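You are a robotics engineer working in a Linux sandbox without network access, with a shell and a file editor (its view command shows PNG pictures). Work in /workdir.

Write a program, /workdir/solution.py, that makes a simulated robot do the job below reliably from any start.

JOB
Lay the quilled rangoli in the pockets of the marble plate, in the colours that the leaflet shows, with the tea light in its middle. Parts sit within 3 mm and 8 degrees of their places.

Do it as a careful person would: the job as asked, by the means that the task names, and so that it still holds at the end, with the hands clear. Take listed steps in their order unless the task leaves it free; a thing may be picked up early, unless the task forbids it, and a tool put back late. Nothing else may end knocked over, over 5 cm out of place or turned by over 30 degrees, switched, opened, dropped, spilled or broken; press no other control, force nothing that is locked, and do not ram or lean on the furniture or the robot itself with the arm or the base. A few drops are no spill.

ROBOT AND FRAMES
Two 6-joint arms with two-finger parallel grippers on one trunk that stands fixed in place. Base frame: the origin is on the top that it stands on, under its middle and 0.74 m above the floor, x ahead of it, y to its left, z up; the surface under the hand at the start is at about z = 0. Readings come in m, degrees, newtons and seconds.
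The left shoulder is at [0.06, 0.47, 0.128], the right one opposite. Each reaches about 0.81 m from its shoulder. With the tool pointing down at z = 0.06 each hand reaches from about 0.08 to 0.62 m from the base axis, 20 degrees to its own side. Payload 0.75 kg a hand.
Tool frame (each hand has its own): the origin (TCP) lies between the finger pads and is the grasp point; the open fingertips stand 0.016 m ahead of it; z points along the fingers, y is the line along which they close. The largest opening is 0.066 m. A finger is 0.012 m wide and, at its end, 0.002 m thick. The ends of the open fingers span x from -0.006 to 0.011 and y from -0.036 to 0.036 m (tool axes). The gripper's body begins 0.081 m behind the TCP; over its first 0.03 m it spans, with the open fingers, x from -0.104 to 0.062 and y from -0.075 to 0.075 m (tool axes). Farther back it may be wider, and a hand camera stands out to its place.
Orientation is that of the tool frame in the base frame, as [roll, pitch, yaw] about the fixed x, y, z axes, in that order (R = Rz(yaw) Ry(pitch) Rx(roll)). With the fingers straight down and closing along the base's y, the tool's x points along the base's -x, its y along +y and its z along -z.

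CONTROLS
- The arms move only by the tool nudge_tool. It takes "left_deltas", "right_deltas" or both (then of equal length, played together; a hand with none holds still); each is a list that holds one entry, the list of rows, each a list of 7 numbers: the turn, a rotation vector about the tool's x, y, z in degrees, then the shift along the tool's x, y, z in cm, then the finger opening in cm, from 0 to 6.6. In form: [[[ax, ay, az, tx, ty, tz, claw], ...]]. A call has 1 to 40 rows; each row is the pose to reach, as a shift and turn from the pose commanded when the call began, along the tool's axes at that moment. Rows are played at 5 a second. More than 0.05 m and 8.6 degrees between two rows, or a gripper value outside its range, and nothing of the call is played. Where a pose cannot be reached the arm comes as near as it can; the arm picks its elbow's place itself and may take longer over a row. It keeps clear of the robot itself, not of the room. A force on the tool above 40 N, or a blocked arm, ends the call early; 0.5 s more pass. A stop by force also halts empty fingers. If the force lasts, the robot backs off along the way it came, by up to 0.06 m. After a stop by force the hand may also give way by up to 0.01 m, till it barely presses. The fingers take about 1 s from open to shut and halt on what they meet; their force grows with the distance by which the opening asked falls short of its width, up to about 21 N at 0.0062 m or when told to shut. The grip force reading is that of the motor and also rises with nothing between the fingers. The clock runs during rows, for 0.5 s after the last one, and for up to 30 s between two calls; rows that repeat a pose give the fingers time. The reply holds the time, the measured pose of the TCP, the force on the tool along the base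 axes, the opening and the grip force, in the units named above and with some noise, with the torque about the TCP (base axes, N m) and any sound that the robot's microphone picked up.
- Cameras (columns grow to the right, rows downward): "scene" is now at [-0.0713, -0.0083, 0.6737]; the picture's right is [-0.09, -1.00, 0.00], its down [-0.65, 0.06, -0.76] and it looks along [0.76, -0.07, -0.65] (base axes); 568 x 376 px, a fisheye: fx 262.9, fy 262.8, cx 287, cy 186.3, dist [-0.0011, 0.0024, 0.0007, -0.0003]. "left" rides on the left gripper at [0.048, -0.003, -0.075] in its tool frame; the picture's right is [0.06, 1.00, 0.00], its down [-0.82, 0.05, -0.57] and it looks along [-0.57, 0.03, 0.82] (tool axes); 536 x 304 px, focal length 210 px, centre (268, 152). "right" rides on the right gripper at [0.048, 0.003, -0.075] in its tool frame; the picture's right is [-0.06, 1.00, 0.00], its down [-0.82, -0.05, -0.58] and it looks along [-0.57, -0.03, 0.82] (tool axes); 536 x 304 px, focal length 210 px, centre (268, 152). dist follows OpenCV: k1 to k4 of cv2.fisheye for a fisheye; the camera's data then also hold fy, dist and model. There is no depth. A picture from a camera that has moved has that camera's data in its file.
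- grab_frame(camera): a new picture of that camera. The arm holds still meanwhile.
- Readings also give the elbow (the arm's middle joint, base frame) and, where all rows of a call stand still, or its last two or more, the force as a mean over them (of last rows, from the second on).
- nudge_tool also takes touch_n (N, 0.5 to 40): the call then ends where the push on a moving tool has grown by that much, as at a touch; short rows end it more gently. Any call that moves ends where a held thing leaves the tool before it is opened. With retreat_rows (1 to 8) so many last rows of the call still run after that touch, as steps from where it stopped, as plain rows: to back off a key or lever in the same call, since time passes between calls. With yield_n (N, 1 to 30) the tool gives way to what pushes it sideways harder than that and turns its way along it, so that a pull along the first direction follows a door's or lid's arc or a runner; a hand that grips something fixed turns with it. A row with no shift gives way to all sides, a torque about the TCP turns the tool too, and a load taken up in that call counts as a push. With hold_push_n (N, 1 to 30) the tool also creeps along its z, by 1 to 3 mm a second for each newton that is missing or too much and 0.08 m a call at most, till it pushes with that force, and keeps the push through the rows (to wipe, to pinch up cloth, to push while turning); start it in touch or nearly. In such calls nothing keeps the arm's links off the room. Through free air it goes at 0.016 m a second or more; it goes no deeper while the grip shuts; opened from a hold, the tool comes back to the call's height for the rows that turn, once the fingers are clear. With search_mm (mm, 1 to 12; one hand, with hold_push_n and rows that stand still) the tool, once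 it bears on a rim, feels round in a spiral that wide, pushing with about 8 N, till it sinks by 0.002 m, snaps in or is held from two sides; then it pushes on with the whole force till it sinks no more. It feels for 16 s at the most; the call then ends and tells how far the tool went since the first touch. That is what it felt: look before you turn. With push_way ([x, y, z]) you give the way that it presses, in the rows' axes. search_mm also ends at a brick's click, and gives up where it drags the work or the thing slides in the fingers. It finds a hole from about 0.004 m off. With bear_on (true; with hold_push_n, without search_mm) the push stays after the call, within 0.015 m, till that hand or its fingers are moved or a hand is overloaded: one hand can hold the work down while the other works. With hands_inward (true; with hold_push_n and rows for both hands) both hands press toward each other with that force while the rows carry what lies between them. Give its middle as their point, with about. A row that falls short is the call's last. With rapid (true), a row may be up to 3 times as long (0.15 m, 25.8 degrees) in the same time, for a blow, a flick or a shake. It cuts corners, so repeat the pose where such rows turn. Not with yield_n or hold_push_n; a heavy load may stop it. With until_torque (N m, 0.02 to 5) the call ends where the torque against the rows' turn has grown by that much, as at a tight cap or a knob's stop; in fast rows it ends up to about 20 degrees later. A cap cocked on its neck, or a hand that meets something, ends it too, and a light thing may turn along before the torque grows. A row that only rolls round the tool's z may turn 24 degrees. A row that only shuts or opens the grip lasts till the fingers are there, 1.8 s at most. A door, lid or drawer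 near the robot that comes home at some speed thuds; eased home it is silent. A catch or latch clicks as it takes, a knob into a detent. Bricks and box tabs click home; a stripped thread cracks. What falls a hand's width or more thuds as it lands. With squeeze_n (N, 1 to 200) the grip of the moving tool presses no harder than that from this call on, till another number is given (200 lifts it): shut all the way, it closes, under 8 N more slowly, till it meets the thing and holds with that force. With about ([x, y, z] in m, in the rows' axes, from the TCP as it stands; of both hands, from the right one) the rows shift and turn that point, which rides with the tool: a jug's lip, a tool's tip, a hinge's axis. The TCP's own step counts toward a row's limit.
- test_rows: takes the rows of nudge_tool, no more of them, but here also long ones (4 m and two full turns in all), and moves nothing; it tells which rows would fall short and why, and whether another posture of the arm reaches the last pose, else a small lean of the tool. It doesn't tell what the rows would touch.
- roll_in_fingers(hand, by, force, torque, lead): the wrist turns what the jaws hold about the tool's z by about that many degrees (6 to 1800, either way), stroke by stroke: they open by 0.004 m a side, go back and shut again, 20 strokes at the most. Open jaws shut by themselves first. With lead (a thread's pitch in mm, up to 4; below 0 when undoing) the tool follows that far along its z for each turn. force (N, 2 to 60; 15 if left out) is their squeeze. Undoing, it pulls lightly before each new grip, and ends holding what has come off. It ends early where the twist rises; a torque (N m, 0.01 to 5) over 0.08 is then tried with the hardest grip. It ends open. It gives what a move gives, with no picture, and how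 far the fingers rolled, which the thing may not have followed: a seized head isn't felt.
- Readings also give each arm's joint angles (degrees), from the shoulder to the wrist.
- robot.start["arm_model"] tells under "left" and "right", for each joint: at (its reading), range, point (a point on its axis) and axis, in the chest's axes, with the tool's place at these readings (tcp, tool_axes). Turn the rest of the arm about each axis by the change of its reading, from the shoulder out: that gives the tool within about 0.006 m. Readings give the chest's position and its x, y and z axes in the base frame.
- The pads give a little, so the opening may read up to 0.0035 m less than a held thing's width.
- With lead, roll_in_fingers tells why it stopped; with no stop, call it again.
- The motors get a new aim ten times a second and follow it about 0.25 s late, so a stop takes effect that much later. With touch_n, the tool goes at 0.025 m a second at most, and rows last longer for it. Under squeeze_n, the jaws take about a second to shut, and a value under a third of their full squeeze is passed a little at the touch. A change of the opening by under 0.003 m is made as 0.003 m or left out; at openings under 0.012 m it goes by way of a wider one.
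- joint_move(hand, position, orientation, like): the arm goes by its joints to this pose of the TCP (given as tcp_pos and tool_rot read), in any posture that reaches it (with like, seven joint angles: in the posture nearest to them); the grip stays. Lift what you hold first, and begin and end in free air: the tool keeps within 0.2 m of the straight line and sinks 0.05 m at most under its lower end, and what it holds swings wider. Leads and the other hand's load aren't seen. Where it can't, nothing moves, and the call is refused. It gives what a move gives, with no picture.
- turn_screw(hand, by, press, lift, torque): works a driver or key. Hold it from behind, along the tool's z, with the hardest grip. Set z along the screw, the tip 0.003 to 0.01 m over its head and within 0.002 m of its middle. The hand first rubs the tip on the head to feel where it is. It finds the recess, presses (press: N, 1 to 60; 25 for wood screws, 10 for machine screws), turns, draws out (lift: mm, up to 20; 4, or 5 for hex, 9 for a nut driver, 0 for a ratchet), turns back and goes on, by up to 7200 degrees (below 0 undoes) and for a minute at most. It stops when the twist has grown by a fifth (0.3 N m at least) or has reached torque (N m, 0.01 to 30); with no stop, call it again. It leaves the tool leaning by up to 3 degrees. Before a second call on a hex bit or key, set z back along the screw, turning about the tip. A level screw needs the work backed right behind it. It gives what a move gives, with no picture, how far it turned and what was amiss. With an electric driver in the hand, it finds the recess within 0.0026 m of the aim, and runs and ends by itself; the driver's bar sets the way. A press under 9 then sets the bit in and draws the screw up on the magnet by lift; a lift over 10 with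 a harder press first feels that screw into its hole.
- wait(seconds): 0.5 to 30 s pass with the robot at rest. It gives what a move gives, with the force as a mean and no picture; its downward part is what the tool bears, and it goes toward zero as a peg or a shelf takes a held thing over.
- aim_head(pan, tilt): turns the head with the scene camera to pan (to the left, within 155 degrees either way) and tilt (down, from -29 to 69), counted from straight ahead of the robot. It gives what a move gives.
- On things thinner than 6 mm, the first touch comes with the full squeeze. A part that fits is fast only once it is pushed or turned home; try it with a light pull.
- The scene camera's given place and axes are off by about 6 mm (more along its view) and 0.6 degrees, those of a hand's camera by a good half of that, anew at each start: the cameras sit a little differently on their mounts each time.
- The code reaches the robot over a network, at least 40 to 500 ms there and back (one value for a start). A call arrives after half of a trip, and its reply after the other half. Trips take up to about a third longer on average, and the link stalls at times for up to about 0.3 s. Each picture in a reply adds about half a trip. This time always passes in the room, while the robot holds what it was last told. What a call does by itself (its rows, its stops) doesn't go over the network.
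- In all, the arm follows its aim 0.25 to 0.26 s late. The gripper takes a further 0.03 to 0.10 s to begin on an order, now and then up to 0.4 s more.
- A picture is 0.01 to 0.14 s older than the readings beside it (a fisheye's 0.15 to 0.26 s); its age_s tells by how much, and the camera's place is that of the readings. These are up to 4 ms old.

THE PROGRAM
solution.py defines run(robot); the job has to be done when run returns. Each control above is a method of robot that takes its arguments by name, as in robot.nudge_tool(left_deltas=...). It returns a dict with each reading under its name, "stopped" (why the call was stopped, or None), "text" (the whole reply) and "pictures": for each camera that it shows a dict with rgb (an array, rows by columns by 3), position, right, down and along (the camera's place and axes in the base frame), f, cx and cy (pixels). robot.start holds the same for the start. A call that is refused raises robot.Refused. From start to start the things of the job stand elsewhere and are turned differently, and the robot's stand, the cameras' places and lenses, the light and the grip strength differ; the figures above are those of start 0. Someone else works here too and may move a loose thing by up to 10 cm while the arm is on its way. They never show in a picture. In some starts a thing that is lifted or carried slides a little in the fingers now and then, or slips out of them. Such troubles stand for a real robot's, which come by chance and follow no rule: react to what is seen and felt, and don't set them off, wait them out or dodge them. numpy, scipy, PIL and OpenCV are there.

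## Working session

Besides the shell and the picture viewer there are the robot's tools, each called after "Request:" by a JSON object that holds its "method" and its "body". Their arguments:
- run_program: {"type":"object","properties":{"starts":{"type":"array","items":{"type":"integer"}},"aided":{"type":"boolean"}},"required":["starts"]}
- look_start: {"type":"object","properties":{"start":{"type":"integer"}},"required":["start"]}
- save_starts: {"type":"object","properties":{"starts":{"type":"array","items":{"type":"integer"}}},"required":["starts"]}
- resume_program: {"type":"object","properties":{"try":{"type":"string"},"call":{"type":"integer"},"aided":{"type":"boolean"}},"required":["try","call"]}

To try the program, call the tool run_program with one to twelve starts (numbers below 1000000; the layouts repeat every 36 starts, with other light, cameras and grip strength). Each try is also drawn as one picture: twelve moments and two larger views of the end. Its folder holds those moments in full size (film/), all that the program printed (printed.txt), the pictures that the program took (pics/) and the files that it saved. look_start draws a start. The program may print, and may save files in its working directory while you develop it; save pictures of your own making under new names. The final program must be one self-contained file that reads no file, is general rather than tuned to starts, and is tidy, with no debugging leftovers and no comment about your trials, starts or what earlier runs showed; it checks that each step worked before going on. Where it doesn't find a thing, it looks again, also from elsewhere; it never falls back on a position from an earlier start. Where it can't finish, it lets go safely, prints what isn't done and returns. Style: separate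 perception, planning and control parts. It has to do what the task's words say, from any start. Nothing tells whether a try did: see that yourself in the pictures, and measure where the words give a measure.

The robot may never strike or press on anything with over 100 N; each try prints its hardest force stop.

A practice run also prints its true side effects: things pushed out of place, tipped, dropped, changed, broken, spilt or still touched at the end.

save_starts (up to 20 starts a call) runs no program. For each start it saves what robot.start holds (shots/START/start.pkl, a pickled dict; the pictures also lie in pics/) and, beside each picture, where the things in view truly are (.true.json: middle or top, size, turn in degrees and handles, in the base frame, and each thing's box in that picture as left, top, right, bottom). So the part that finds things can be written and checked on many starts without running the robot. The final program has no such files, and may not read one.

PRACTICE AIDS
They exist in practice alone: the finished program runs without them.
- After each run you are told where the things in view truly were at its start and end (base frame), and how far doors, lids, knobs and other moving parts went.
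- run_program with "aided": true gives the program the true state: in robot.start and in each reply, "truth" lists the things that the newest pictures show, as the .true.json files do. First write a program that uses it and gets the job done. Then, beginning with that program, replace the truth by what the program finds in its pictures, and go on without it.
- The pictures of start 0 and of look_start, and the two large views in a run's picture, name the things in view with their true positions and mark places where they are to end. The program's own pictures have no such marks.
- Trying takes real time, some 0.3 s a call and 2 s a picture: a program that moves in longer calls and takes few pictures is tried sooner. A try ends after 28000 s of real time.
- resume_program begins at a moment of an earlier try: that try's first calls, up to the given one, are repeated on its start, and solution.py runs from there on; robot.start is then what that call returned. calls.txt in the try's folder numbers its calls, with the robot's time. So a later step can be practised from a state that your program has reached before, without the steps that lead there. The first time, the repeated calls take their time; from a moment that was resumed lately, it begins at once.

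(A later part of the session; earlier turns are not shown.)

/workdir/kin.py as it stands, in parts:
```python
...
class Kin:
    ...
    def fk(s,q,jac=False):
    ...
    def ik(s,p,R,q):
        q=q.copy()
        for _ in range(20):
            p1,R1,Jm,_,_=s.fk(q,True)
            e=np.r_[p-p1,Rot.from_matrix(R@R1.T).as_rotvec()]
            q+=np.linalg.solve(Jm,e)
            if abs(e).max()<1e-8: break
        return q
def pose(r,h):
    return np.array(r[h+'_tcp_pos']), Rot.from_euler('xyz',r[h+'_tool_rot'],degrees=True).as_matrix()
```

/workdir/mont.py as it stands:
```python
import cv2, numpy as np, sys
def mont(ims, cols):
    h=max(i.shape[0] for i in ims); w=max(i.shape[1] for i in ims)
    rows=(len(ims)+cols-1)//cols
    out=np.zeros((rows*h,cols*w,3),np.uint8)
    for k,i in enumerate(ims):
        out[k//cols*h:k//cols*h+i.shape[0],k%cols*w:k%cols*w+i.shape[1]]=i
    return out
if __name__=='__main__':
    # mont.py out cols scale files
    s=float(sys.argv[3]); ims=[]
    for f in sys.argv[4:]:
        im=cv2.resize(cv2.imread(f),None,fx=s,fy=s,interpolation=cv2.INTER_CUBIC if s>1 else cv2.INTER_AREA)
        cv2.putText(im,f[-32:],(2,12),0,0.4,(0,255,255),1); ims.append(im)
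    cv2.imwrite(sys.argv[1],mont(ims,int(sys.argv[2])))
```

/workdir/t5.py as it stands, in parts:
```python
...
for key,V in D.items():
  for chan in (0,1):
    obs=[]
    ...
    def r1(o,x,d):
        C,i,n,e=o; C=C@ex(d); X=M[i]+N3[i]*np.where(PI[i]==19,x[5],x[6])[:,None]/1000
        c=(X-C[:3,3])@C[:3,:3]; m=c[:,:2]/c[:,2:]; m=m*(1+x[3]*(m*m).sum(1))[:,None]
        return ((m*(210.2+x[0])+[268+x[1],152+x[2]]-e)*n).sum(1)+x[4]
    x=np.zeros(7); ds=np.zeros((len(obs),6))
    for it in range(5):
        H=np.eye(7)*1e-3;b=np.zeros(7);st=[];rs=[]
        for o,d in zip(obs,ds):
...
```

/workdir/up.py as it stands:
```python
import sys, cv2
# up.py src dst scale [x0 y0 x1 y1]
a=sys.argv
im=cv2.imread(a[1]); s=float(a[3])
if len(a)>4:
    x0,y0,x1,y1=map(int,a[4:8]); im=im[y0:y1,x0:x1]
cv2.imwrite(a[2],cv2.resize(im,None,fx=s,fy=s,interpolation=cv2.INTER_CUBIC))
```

```bash
cd /workdir; sed -e 's/for chan in (0,1):/for chan in (1.0,1.6,2.2):/' -e 's/g=rgb.min(2).*$/g=(255*(cv2.cvtColor(rgb.astype(np.float32),cv2.COLOR_RGB2GRAY)\/255)**chan).astype(np.float32)/' -e 's/H=np.eye(7)\*1e-3/H=np.diag([1e-3,1e-3,1e6,1e-3,1e-3,1e-3,1e-3])/' -e 's/268+x\[1\],152+x\[2\]/267.5+x[1],151.5+x[2]/' t5.py > t6.py; python3 t6.py; python3 up.py runs/006_start0/pics/$(ls runs/006_start0/pics | grep right.png | sed -n 22p) v/a.png 2.8
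```

```text
(0, 'left') 1.0 df,dcx,dcy,k1,biaspx,rim,pocket [ 0.049  0.043  0.     0.    -0.151  0.27   0.132] med 0.462 0.098
(0, 'left') 1.6 df,dcx,dcy,k1,biaspx,rim,pocket [ 0.068  0.048  0.     0.    -0.111  0.284  0.135] med 0.474 0.098
(0, 'left') 2.2 df,dcx,dcy,k1,biaspx,rim,pocket [ 0.09   0.057 -0.     0.    -0.076  0.295  0.139] med 0.481 0.104
(0, 'right') 1.0 df,dcx,dcy,k1,biaspx,rim,pocket [-0.038 -0.006  0.     0.    -0.272  0.237  0.118] med 0.460 0.100
(0, 'right') 1.6 df,dcx,dcy,k1,biaspx,rim,pocket [ 0.023  0.014  0.     0.    -0.18   0.276  0.133] med 0.494 0.091
(0, 'right') 2.2 df,dcx,dcy,k1,biaspx,rim,pocket [ 0.074  0.029  0.     0.    -0.095  0.29   0.141] med 0.517 0.092
(7, 'left') 1.0 df,dcx,dcy,k1,biaspx,rim,pocket [ 0.017  0.035  0.    -0.    -0.153  0.27   0.132] med 0.457 0.093
(7, 'left') 1.6 df,dcx,dcy,k1,biaspx,rim,pocket [ 0.048  0.057  0.    -0.    -0.11   0.282  0.136] med 0.463 0.096
(7, 'left') 2.2 df,dcx,dcy,k1,biaspx,rim,pocket [ 0.067  0.069 -0.    -0.    -0.075  0.294  0.143] med 0.467 0.103
(7, 'right') 1.0 df,dcx,dcy,k1,biaspx,rim,pocket [-0.178  0.008 -0.     0.    -0.242  0.211  0.117] med 0.460 0.105
(7, 'right') 1.6 df,dcx,dcy,k1,biaspx,rim,pocket [-0.096  0.014 -0.     0.    -0.171  0.249  0.133] med 0.491 0.096
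(7, 'right') 2.2 df,dcx,dcy,k1,biaspx,rim,pocket [-0.07   0.032 -0.    -0.    -0.101  0.263  0.139] med 0.510 0.099
```

View /workdir/v/a.png

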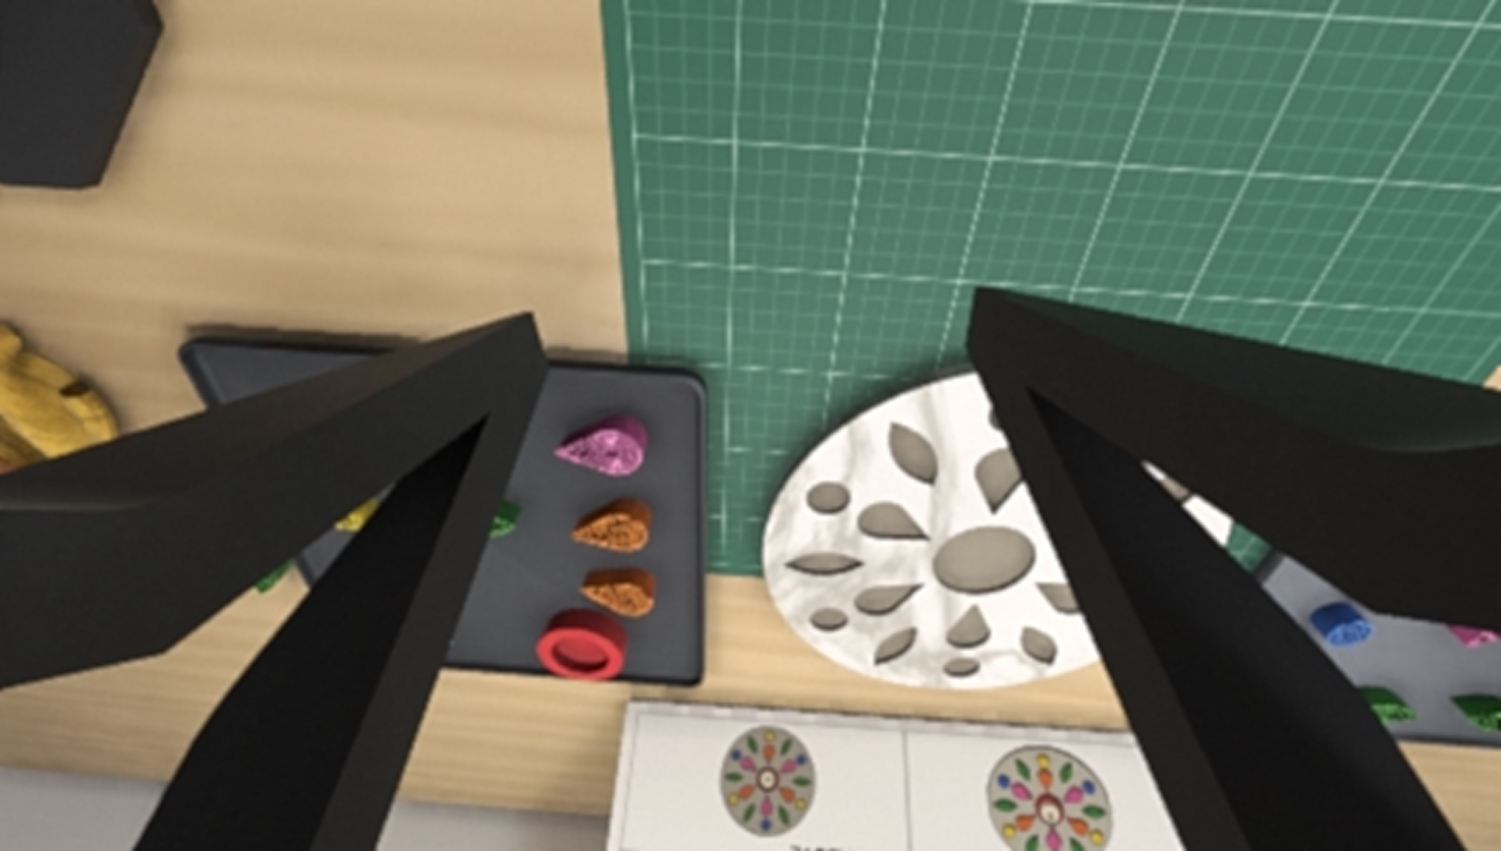

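```bash
cd /workdir; cat kin.py > solution.py; cat >> solution.py <<'E'
import pickle
LOG=[]
DOWN=np.diag([-1.,1,-1])
def Rz(a): return Rot.from_euler('z',a,degrees=True).as_matrix()
def run(robot):
    r=robot.start
    K={h:Kin(r['arm_model'][h]) for h in ('left','right')}
    cmd={h:(pose(r,h)[0],DOWN.copy()) for h in K}
    qc={h:K[h].ik(*cmd[h],K[h].q0) for h in K}
    def log(tag,r):
        LOG.append((tag,{h:qc[h].copy() for h in cmd},r)); return r
    def goq(h,q,g=6.6,hold=0,tag='go'):
        p0,R0=cmd[h]; p,R=K[h].fk(q)
        d=R0.T@(p-p0); w=Rot.from_matrix(R0.T@R).as_rotvec(degrees=True)
        n=int(max(1,np.ceil(np.linalg.norm(d)/0.03),np.ceil(np.linalg.norm(w)/8.4)))
        rows=[list(w*k/n)+list(d*100*k/n)+[g] for k in list(range(1,n+1))+[n]*hold]
        r=robot.nudge_tool(**{h+'_deltas':[rows]})
        cmd[h]=(p,R); qc[h]=q
        assert np.linalg.norm(pose(r,h)[0]-p)<0.025
        return log(tag,r)
    def go(h,p,y,**kw):
        q=qc[h]; p0,R0=cmd[h]; R=Rz(y)@DOWN; w=Rot.from_matrix(R@R0.T).as_rotvec()
        for s in np.linspace(0,1,11): q=K[h].ik(p0+s*(np.array(p)-p0),Rot.from_rotvec(w*s).as_matrix()@R0,q)
        return goq(h,q,**kw)
    def shot(c): return log('shot',robot.grab_frame(camera=c))
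    log('start',r)
    go('right',[0.25,-0.45,0.25],0); go('left',[0.25,0.45,0.25],0)
    st=np.radians([.05,.2,.12,.1,.08,.06])
    for h,sg in (('left',1),('right',-1)):
        for P in ([0.34,0.0,0.10],[0.3,0.25*sg,0.10]):
            go(h,P,0,hold=5)
            for s in [1]*12+[-1]*22+[1]*20:
                goq(h,qc[h]+s*st,tag='sweep')
            for k in range(3): log('wait',robot.wait(seconds=1))
        if h=='left': go(h,[0.25,0.45*sg,0.25],0)
    if abs(r['right_tcp_pos'][0]-0.3073)<1e-3:
        for h,P in (('right',(.445,-.23)),('right',(.45,-.365)),('right',(.331,-.295)),('left',(.354,.296)),('left',(.37,.216))):
            go(h,[*P,0.14],90,hold=2); shot(h)
            go(h,[*P,0.06],90,hold=2); shot(h)
            go(h,[*P,0.14],90)
            if P[0]<.4: go(h,[*P,0.06],0,hold=2); shot(h)
            else: go(h,[*P,0.06],170,hold=2); shot(h)
    pickle.dump(LOG,open('log.pkl','wb'))
E
```

```text
(no output)
```

Request:
{"method": "run_program", "body": {"starts": [0,7]}}

```text
start 0: the program ran to its end; ended at 353 s after 270 calls; force stops 0; side effects: none; picture: runs/007_start0/film.png
truly, at the start (base frame, m): marble rangoli plate middle [0.337, -0.006, 0.007], turned -83.0 degrees; large quilled petal middle [0.354, 0.296, 0.012], turned 151.0 degrees; large quilled leaf middle [0.216, 0.24, 0.008], turned -62.0 degrees; large quilled coil middle [0.323, 0.374, 0.012], turned -95.0 degrees; large quilled petal middle [0.274, 0.209, 0.012], turned -93.0 degrees; large quilled leaf middle [0.446, 0.285, 0.012], turned -93.0 degrees; large quilled coil middle [0.385, 0.447, 0.008], turned -136.0 degrees; large quilled petal middle [0.262, 0.446, 0.008], turned -177.0 degrees; large quilled leaf middle [0.446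, 0.361, 0.012], turned 83.0 degrees; large quilled coil middle [0.37, 0.216, 0.012], turned -20.0 degrees; large quilled petal middle [0.331, -0.219, 0.012], turned 101.0 degrees; large quilled leaf middle [0.274, -0.295, 0.012], turned -80.0 degrees; large quilled coil middle [0.331, -0.371, 0.012], turned -90.0 degrees; large quilled petal middle [0.274, -0.219, 0.012], turned 95.0 degrees; large quilled leaf middle [0.331, -0.295, 0.012], turned -88.0 degrees; large quilled coil middle [0.274, -0.371, 0.012], turned -96.0 degrees
truly, at the end (base frame, m): marble rangoli plate middle [0.337, -0.006, 0.007], turned -83.0 degrees; large quilled petal middle [0.354, 0.296, 0.012], turned 151.0 degrees; large quilled leaf middle [0.216, 0.24, 0.008], turned -62.0 degrees; large quilled coil middle [0.323, 0.374, 0.012], turned -95.0 degrees; large quilled petal middle [0.274, 0.209, 0.012], turned -93.0 degrees; large quilled leaf middle [0.446, 0.285, 0.012], turned -93.0 degrees; large quilled coil middle [0.385, 0.447, 0.008], turned -136.0 degrees; large quilled petal middle [0.262, 0.446, 0.008], turned -177.0 degrees; large quilled leaf middle [0.446, 0.361, 0.012], turned 83.0 degrees; large quilled coil middle [0.37, 0.216, 0.012], turned -20.0 degrees; large quilled petal middle [0.331, -0.219, 0.012], turned 101.0 degrees; large quilled leaf middle [0.274, -0.295, 0.012], turned -80.0 degrees; large quilled coil middle [0.331, -0.371, 0.012], turned -90.0 degrees; large quilled petal middle [0.274, -0.219, 0.012], turned 95.0 degrees; large quilled leaf middle [0.331, -0.295, 0.012], turned -88.0 degrees; large quilled coil middle [0.274, -0.371, 0.012], turned -96.0 degrees

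start 7: the program ran to its end; ended at 219 s after 235 calls; force stops 0; side effects: none; picture: runs/007_start7/film.png
truly, at the start (base frame, m): marble rangoli plate middle [0.353, -0.042, 0.007], turned -88.0 degrees; large quilled petal middle [0.269, 0.295, 0.012], turned 102.0 degrees; large quilled leaf middle [0.345, 0.398, 0.008], turned -90.0 degrees; large quilled coil middle [0.368, 0.337, 0.012], turned -95.0 degrees; large quilled petal middle [0.274, 0.159, 0.012], turned -93.0 degrees; large quilled leaf middle [0.446, 0.235, 0.012], turned -93.0 degrees; large quilled coil middle [0.333, 0.19, 0.012], turned -19.0 degrees; large quilled petal middle [0.252, 0.226, 0.012], turned 31.0 degrees; large quilled leaf middle [0.446, 0.311, 0.012], turned 83.0 degrees; large quilled coil middle [0.296, 0.423, 0.008], turned -111.0 degrees; large quilled petal middle [0.331, -0.269, 0.012], turned 101.0 degrees; large quilled leaf middle [0.274, -0.345, 0.012], turned -80.0 degrees; large quilled coil middle [0.331, -0.421, 0.012], turned -90.0 degrees; large quilled petal middle [0.274, -0.269, 0.012], turned 95.0 degrees; large quilled leaf middle [0.331, -0.345, 0.012], turned -88.0 degrees; large quilled coil middle [0.274, -0.421, 0.012], turned -96.0 degrees
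truly, at the end (base frame, m): marble rangoli plate middle [0.353, -0.042, 0.007], turned -88.0 degrees; large quilled petal middle [0.269, 0.295, 0.012], turned 102.0 degrees; large quilled leaf middle [0.345, 0.398, 0.008], turned -90.0 degrees; large quilled coil middle [0.368, 0.337, 0.012], turned -95.0 degrees; large quilled petal middle [0.274, 0.159, 0.012], turned -93.0 degrees; large quilled leaf middle [0.446, 0.235, 0.012], turned -93.0 degrees; large quilled coil middle [0.333, 0.19, 0.012], turned -19.0 degrees; large quilled petal middle [0.252, 0.226, 0.012], turned 31.0 degrees; large quilled leaf middle [0.446, 0.311, 0.012], turned 83.0 degrees; large quilled coil middle [0.296, 0.423, 0.008], turned -111.0 degrees; large quilled petal middle [0.331, -0.269, 0.012], turned 101.0 degrees; large quilled leaf middle [0.274, -0.345, 0.012], turned -80.0 degrees; large quilled coil middle [0.331, -0.421, 0.012], turned -90.0 degrees; large quilled petal middle [0.274, -0.269, 0.012], turned 95.0 degrees; large quilled leaf middle [0.331, -0.345, 0.012], turned -88.0 degrees; large quilled coil middle [0.274, -0.421, 0.012], turned -96.0 degrees
```

```bash
cd /workdir; cat >> kin.py <<'E'
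def qest(K,r,h):
    q=np.radians(np.array(r[h+'_joint angles'])[J]); p,R=pose(r,h)
    p1,R1,Jm,_,_=K.fk(q,True)
    W=np.r_[[1/1e-4]*3,[1/np.radians(.06)]*3]
    e=np.r_[p-p1,Rot.from_matrix(R@R1.T).as_rotvec()]*W
    A=np.vstack([Jm*W[:,None],np.eye(6)/np.radians(.06)])
    return q+np.linalg.lstsq(A,np.r_[e,np.zeros(6)],rcond=None)[0]
E
cat > t7.py <<'E'
import pickle,cv2
from kin import *
np.set_printoptions(precision=2,suppress=True,linewidth=200)
im=np.full((4*260,6*270,3),255,np.uint8)
sc=[.5,2.5,1.5,1.2,1.5,1]
row=0
for s in (0,7):
    L=pickle.load(open(f'runs/007_start{s}/log.pkl','rb'))
    idx=[i for i,l in enumerate(L) if l[0]=='sweep']
    for b in range(4):
        h='left' if b<2 else 'right'; K=Kin(L[0][2]['arm_model'][h])
        I=idx[54*b:54*b+54]; I=[I[0]-1]+I+[I[-1]+k for k in (1,2,3)]
        Q=np.degrees([qest(K,L[i][2],h) for i in I]); C=np.degrees([L[i][1][h] for i in I]); E=Q-C
        print(s,h,'q',Q[0].round(),'lo',np.median(E[49:55],0),'hi',np.median(E[29:35],0),'creep',Q[-1]-Q[-4])
        row=(s>0)*2+b//2
        for j in range(6):
            cv2.rectangle(im,(j*270,row*260),(j*270+269,row*260+259),(0,0,0)); cv2.line(im,(j*270,row*260+130),(j*270+269,row*260+130),(200,200,200))
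            pts=np.c_[j*270+10+np.arange(len(E))*4.3,row*260+130-E[:,j]/sc[j]*120]
            cv2.polylines(im,[pts.round().astype(np.int32)],False,[(255,0,0),(0,0,255)][b%2],1,cv2.LINE_AA)
            cv2.putText(im,f'{s}{h} j{j} +-{sc[j]}',(j*270+5,row*260+15),0,.5,(0,0,0))
cv2.imwrite('v/a.png',im)
E
python3 t7.py; python3 mont.py v/b.png 3 1 $(ls runs/007_start0/pics/*.png | grep -v 000_)
```

```text
0 left q [59. 42. 49. -0. 89. 59.] lo [-0.09 -0.03 -0.74 -0.    0.98 -0.68] hi [ 0.17  1.95 -1.03  0.18  1.4  -0.08] creep [ 0.02  0.04  0.18  0.02 -0.12  0.01]
0 left q [ 43.  -0. 115.   0.  66.  42.] lo [-0.17 -0.46 -0.86  0.05  1.18 -0.62] hi [-0.06  0.61 -0.15  0.29  1.3  -0.38] creep [ 0.01  0.04  0.22  0.03 -0.03 -0.01]
0 right q [59. 42. 50.  0. 88. 59.] lo [-0.03 -0.02 -0.11 -0.21  0.51 -0.31] hi [ 0.18  2.06 -0.33  0.12  1.06 -0.08] creep [-0.01  0.09  0.12  0.16  0.01 -0.01]
0 right q [ 43.  -0. 116.  -0.  66.  42.] lo [-0.04 -0.57 -0.41 -0.14  0.81 -0.3 ] hi [0.14 0.81 0.08 0.06 1.18 0.01] creep [0.02 0.1  0.08 0.   0.09 0.  ]
7 left q [59. 42. 49. -0. 89. 59.] lo [-0.02 -0.04 -0.95 -0.24  1.14 -0.5 ] hi [ 0.17  2.09 -1.11  0.17  1.57 -0.27] creep [ 0.    0.06  0.29  0.06  0.01 -0.01]
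7 left q [ 42.  -0. 115.   0.  66.  42.] lo [-0.09 -0.67 -0.9  -0.19  1.37 -0.46] hi [-0.    0.58 -0.33  0.17  1.58 -0.37] creep [0.03 0.12 0.04 0.01 0.02 0.01]
7 right q [59. 43. 49.  0. 89. 59.] lo [ 0.01  0.03 -0.11 -0.32  0.52 -0.08] hi [ 0.32  2.16 -0.6  -0.02  1.02  0.2 ] creep [ 0.01  0.05  0.01  0.1  -0.01  0.  ]
7 right q [ 43.  -0. 116.   0.  66.  43.] lo [ 0.08 -0.49 -0.22 -0.13  0.59  0.01] hi [ 0.23  0.77  0.17  0.08  1.09 -0.01] creep [-0.02  0.04  0.12  0.03  0.04 -0.02]
```

View /workdir/v/a.png

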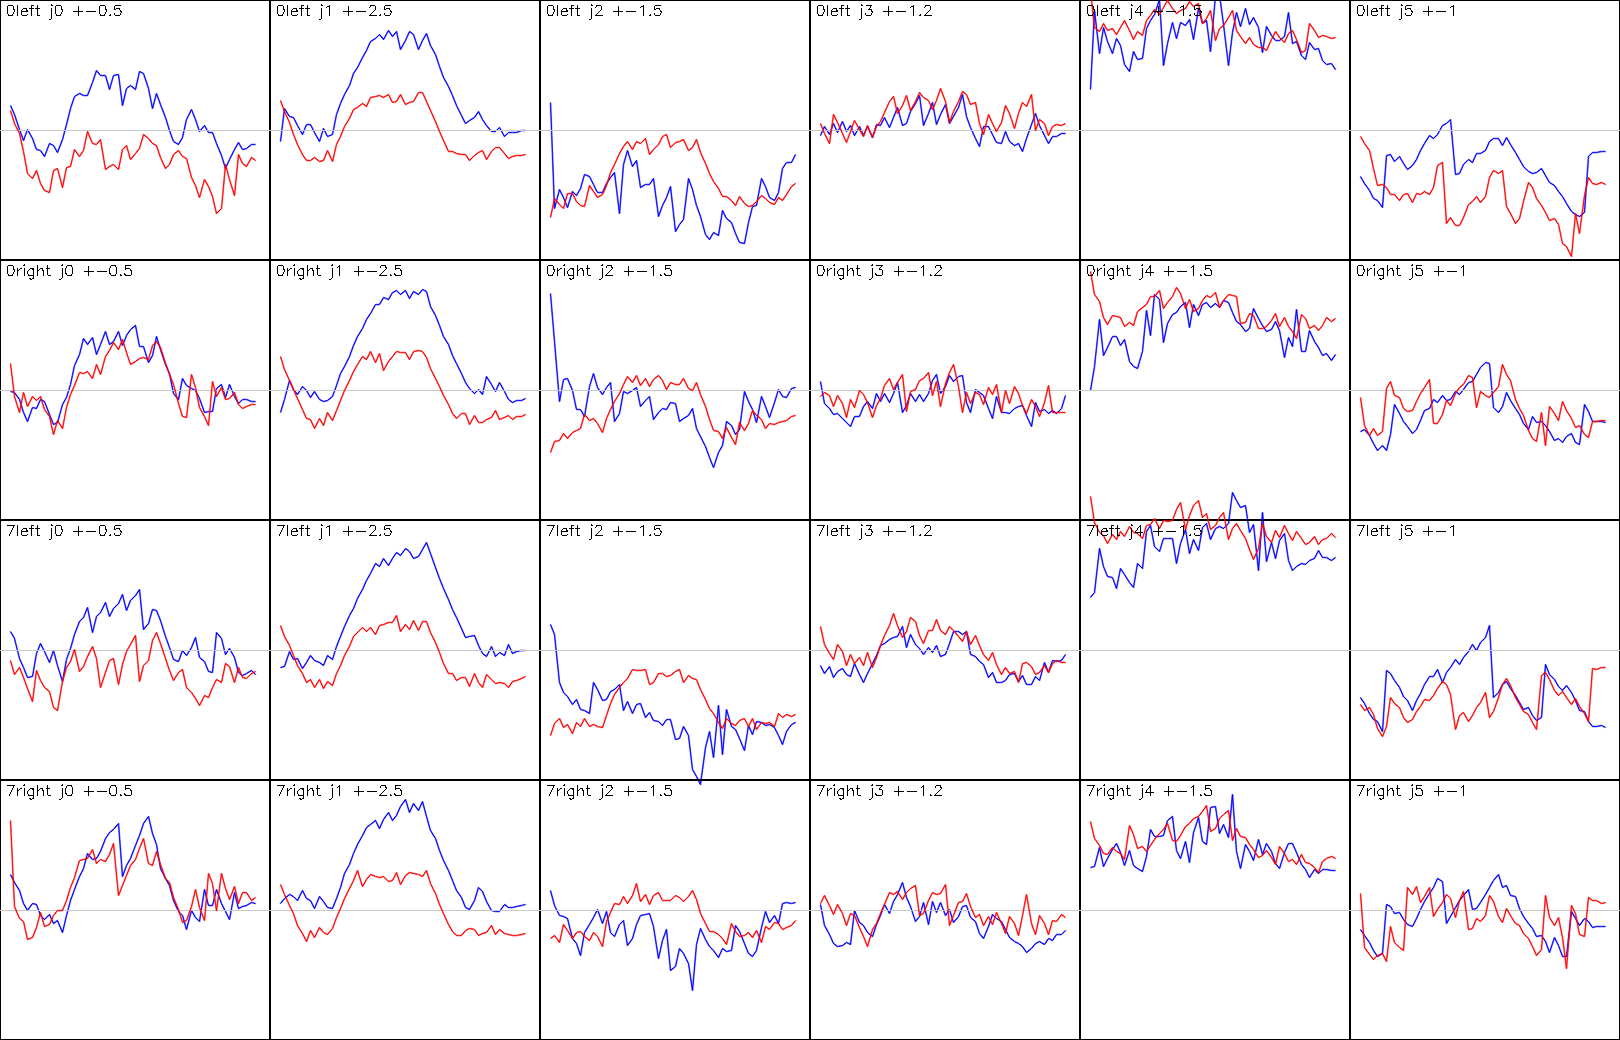

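View /workdir/v/b.png

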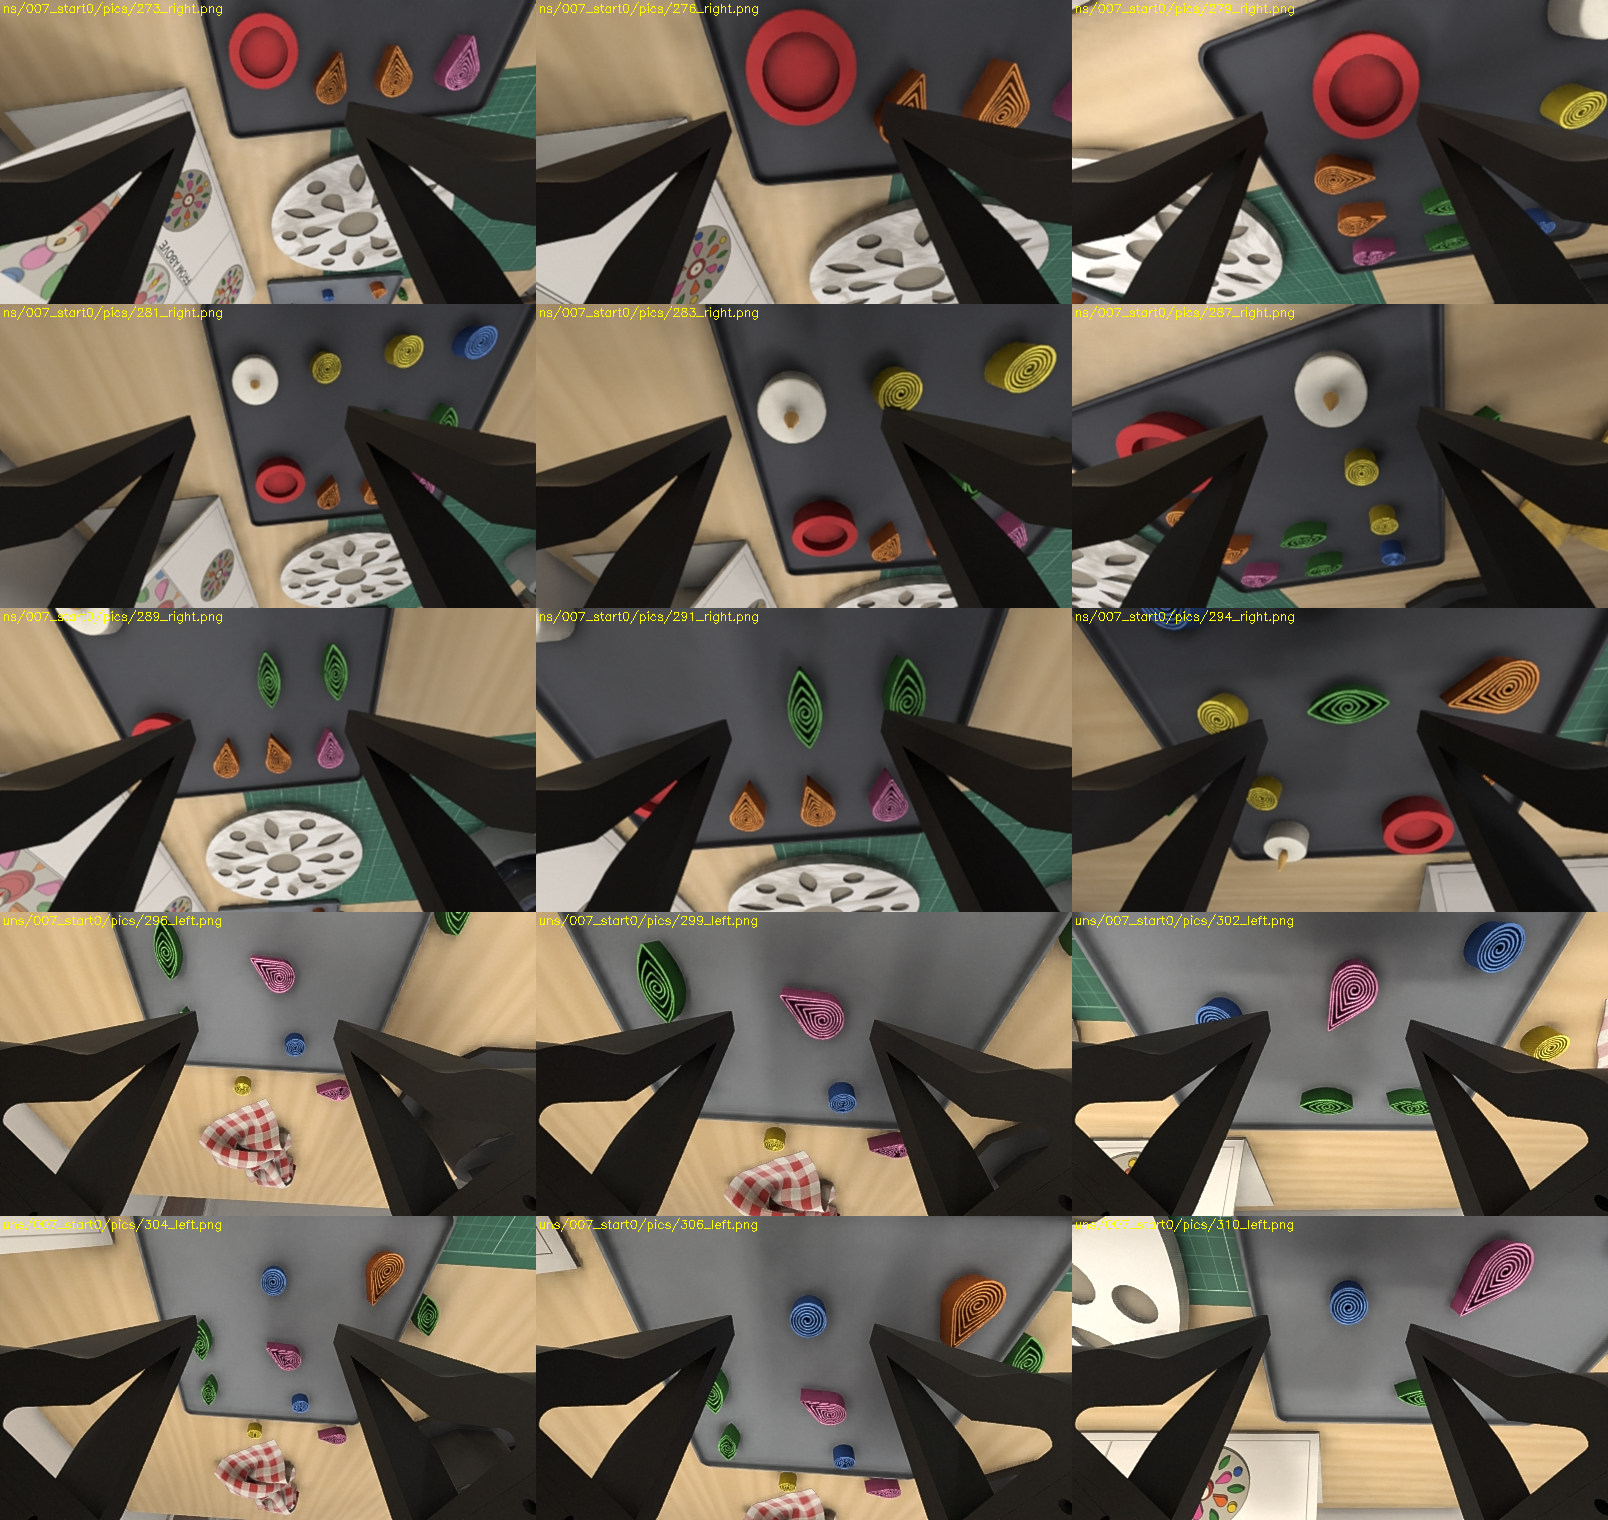

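```bash
cd /workdir; ls runs/007_start0/film runs/006_start0/film; python3 - <<'E'
import cv2,glob
from mont import mont
fs=sorted(glob.glob('runs/006_start0/film/*'))
ims=[cv2.resize(cv2.imread(f)[20:250,150:450],None,fx=1.75,fy=1.75,interpolation=cv2.INTER_CUBIC) for f in fs[1:10]]
print(cv2.imread(fs[0]).shape)
cv2.imwrite('v/a.png',mont(ims,3))
E
```

```text
runs/006_start0/film:
00_0s.png
01_19s.png
02_34s.png
03_60s.png
04_83s.png
05_102s.png
06_116s.png
07_141s.png
08_169s.png
09_204s.png
10_229s.png
11_255s.png

runs/007_start0/film:
00_0s.png
01_23s.png
02_39s.png
03_62s.png
04_87s.png
05_109s.png
06_130s.png
07_165s.png
08_205s.png
09_254s.png
10_298s.png
11_353s.png
(400, 640, 3)
```

View /workdir/v/a.png

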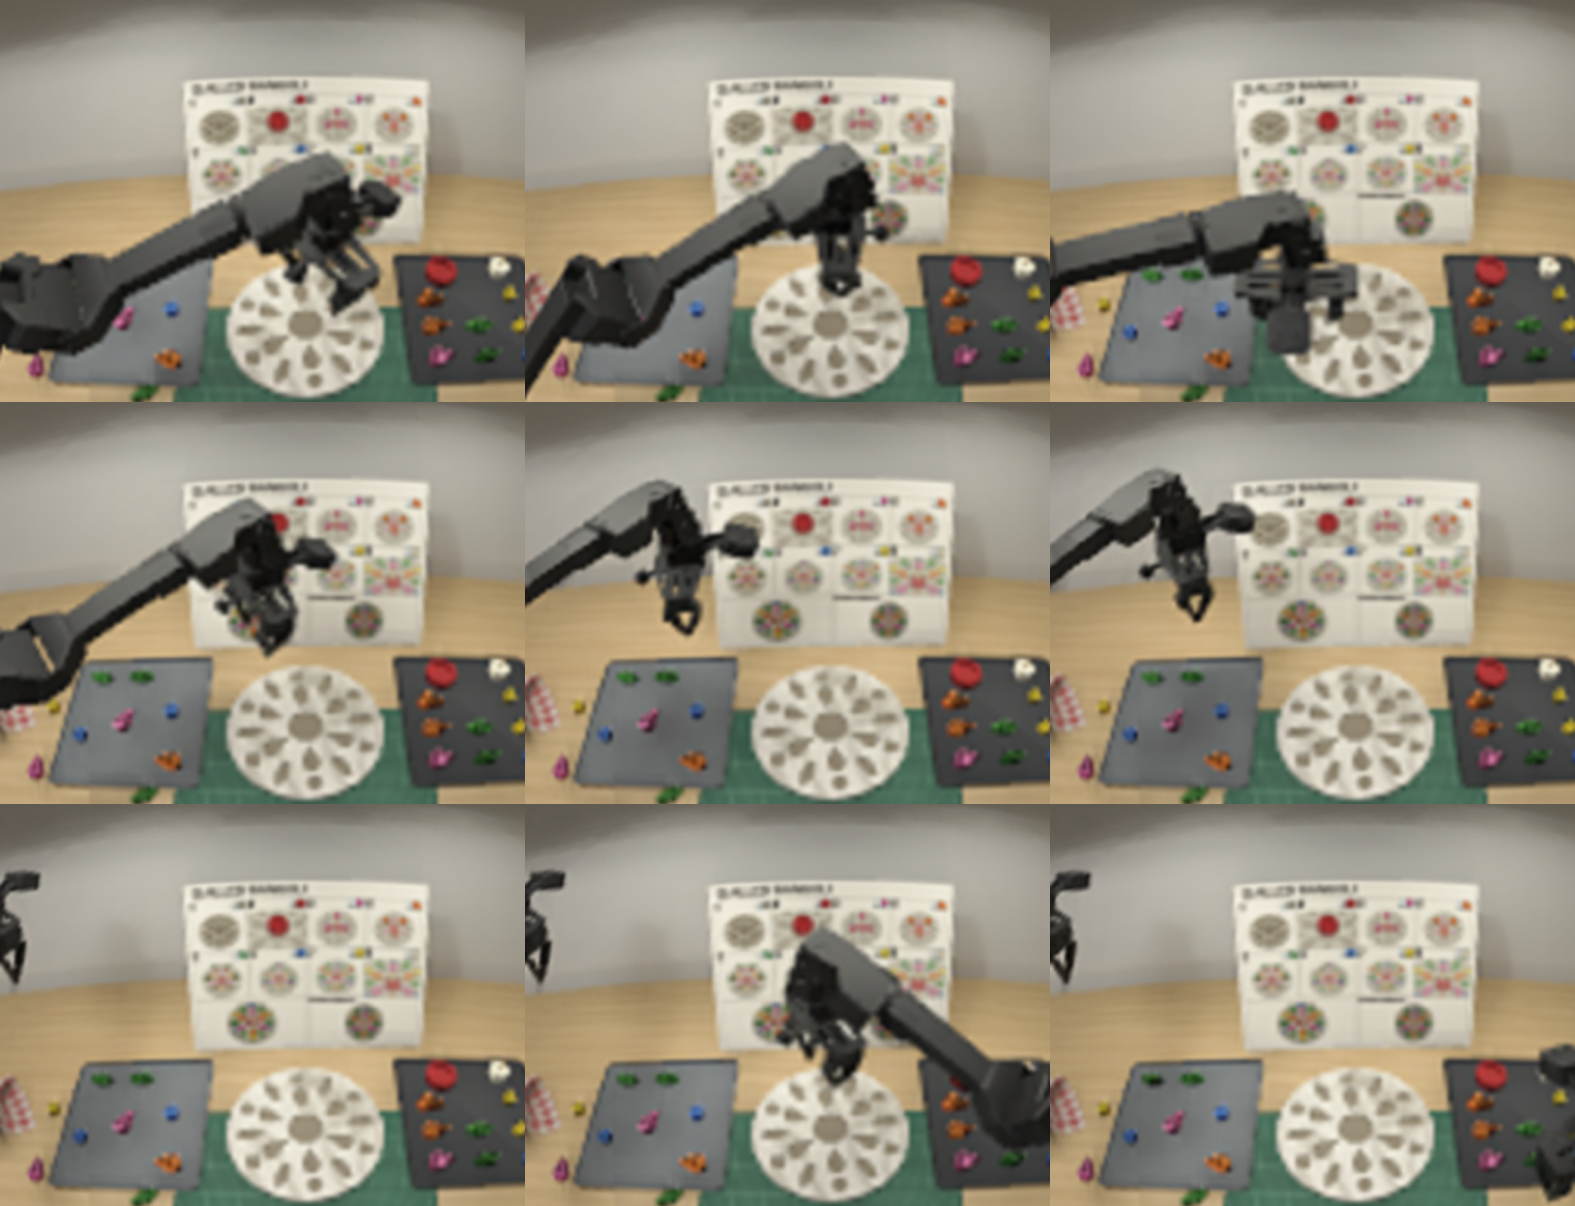

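```bash
cd /workdir; cat > t8.py <<'E'
import pickle,cv2,numpy as np,glob
from scipy.optimize import least_squares
np.set_printoptions(precision=3,suppress=True,linewidth=200)
def fproj(X,p):
    c=(X-p['position'])@np.array([p['right'],p['down'],p['along']]).T
    r=np.hypot(c[...,0],c[...,1]); th=np.arctan2(r,c[...,2]); k=p['dist']
    td=th*(1+k[0]*th**2+k[1]*th**4+k[2]*th**6+k[3]*th**8)
    return c[...,:2]*(td/r)[...,None]*[p['f'],p['fy']]+[p['cx']-.5,p['cy']-.5]
if __name__=='__main__':
  for s in (0,7):
    L=pickle.load(open(f'runs/006_start{s}/log.pkl','rb')); p=L[4][2]['pictures']['scene']
    m=cv2.morphologyEx((p['rgb'].min(2)>185).astype(np.uint8),cv2.MORPH_CLOSE,np.ones((3,3)))
    cs=[c[:,0] for c in cv2.findContours(m,0,1)[0] if cv2.contourArea(c)>5000]
    c=min(cs,key=lambda c:c[:,1].mean())
    U=np.array([c[np.argmax(c@d)] for d in ([-1,1],[1,1],[1,-1],[-1,-1])]); print(U.tolist())
    def cor(x):
        e=np.array([-np.sin(x[2]),np.cos(x[2]),0]); u=np.array([np.cos(x[2])*np.sin(x[5]),np.sin(x[2])*np.sin(x[5]),np.cos(x[5])]); o=np.array([x[0],x[1],0])
        return np.array([o+e*x[3]/2,o-e*x[3]/2,o-e*x[3]/2+u*x[4],o+e*x[3]/2+u*x[4]])
    o=least_squares(lambda x:(fproj(cor(x),p)-U).ravel(),[.5,0,0,.4,.3,.3]); print(o.x,np.degrees(o.x[5]),o.fun)
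  from mont import mont
  ims=[]
  for s in range(36):
    p=pickle.load(open(f'shots/{s}/start.pkl','rb'))['pictures']['scene']
    x,y=np.meshgrid(np.arange(.62,.08,-.003),np.arange(.62,-.62,-.003),indexing='ij')
    u=fproj(np.stack([x,y,0*x+.01],-1),p).astype(np.float32)
    im=cv2.remap(p['rgb'][:,:,::-1],u,None,cv2.INTER_LINEAR); cv2.putText(im,str(s),(2,14),0,.5,(0,255,255)); im[40,::4]=(0,0,255); ims.append(im)
  cv2.imwrite('v/a.png',mont(ims,4))
E
python3 t8.py
```

```text
[[229, 143], [346, 140], [353, 62], [223, 63]]
[ 0.565 -0.008  0.022  0.414  0.28   0.392] 22.459831539975262 [ 0.66  -0.571  0.558  0.555 -0.503 -0.108 -0.607  0.123]
[[212, 143], [330, 144], [335, 57], [204, 62]]
[ 0.557  0.055 -0.003  0.417  0.295  0.414] 23.71008960143784 [ 0.008  0.838 -0.014 -0.823 -0.043  1.184 -0.103 -1.207]
```

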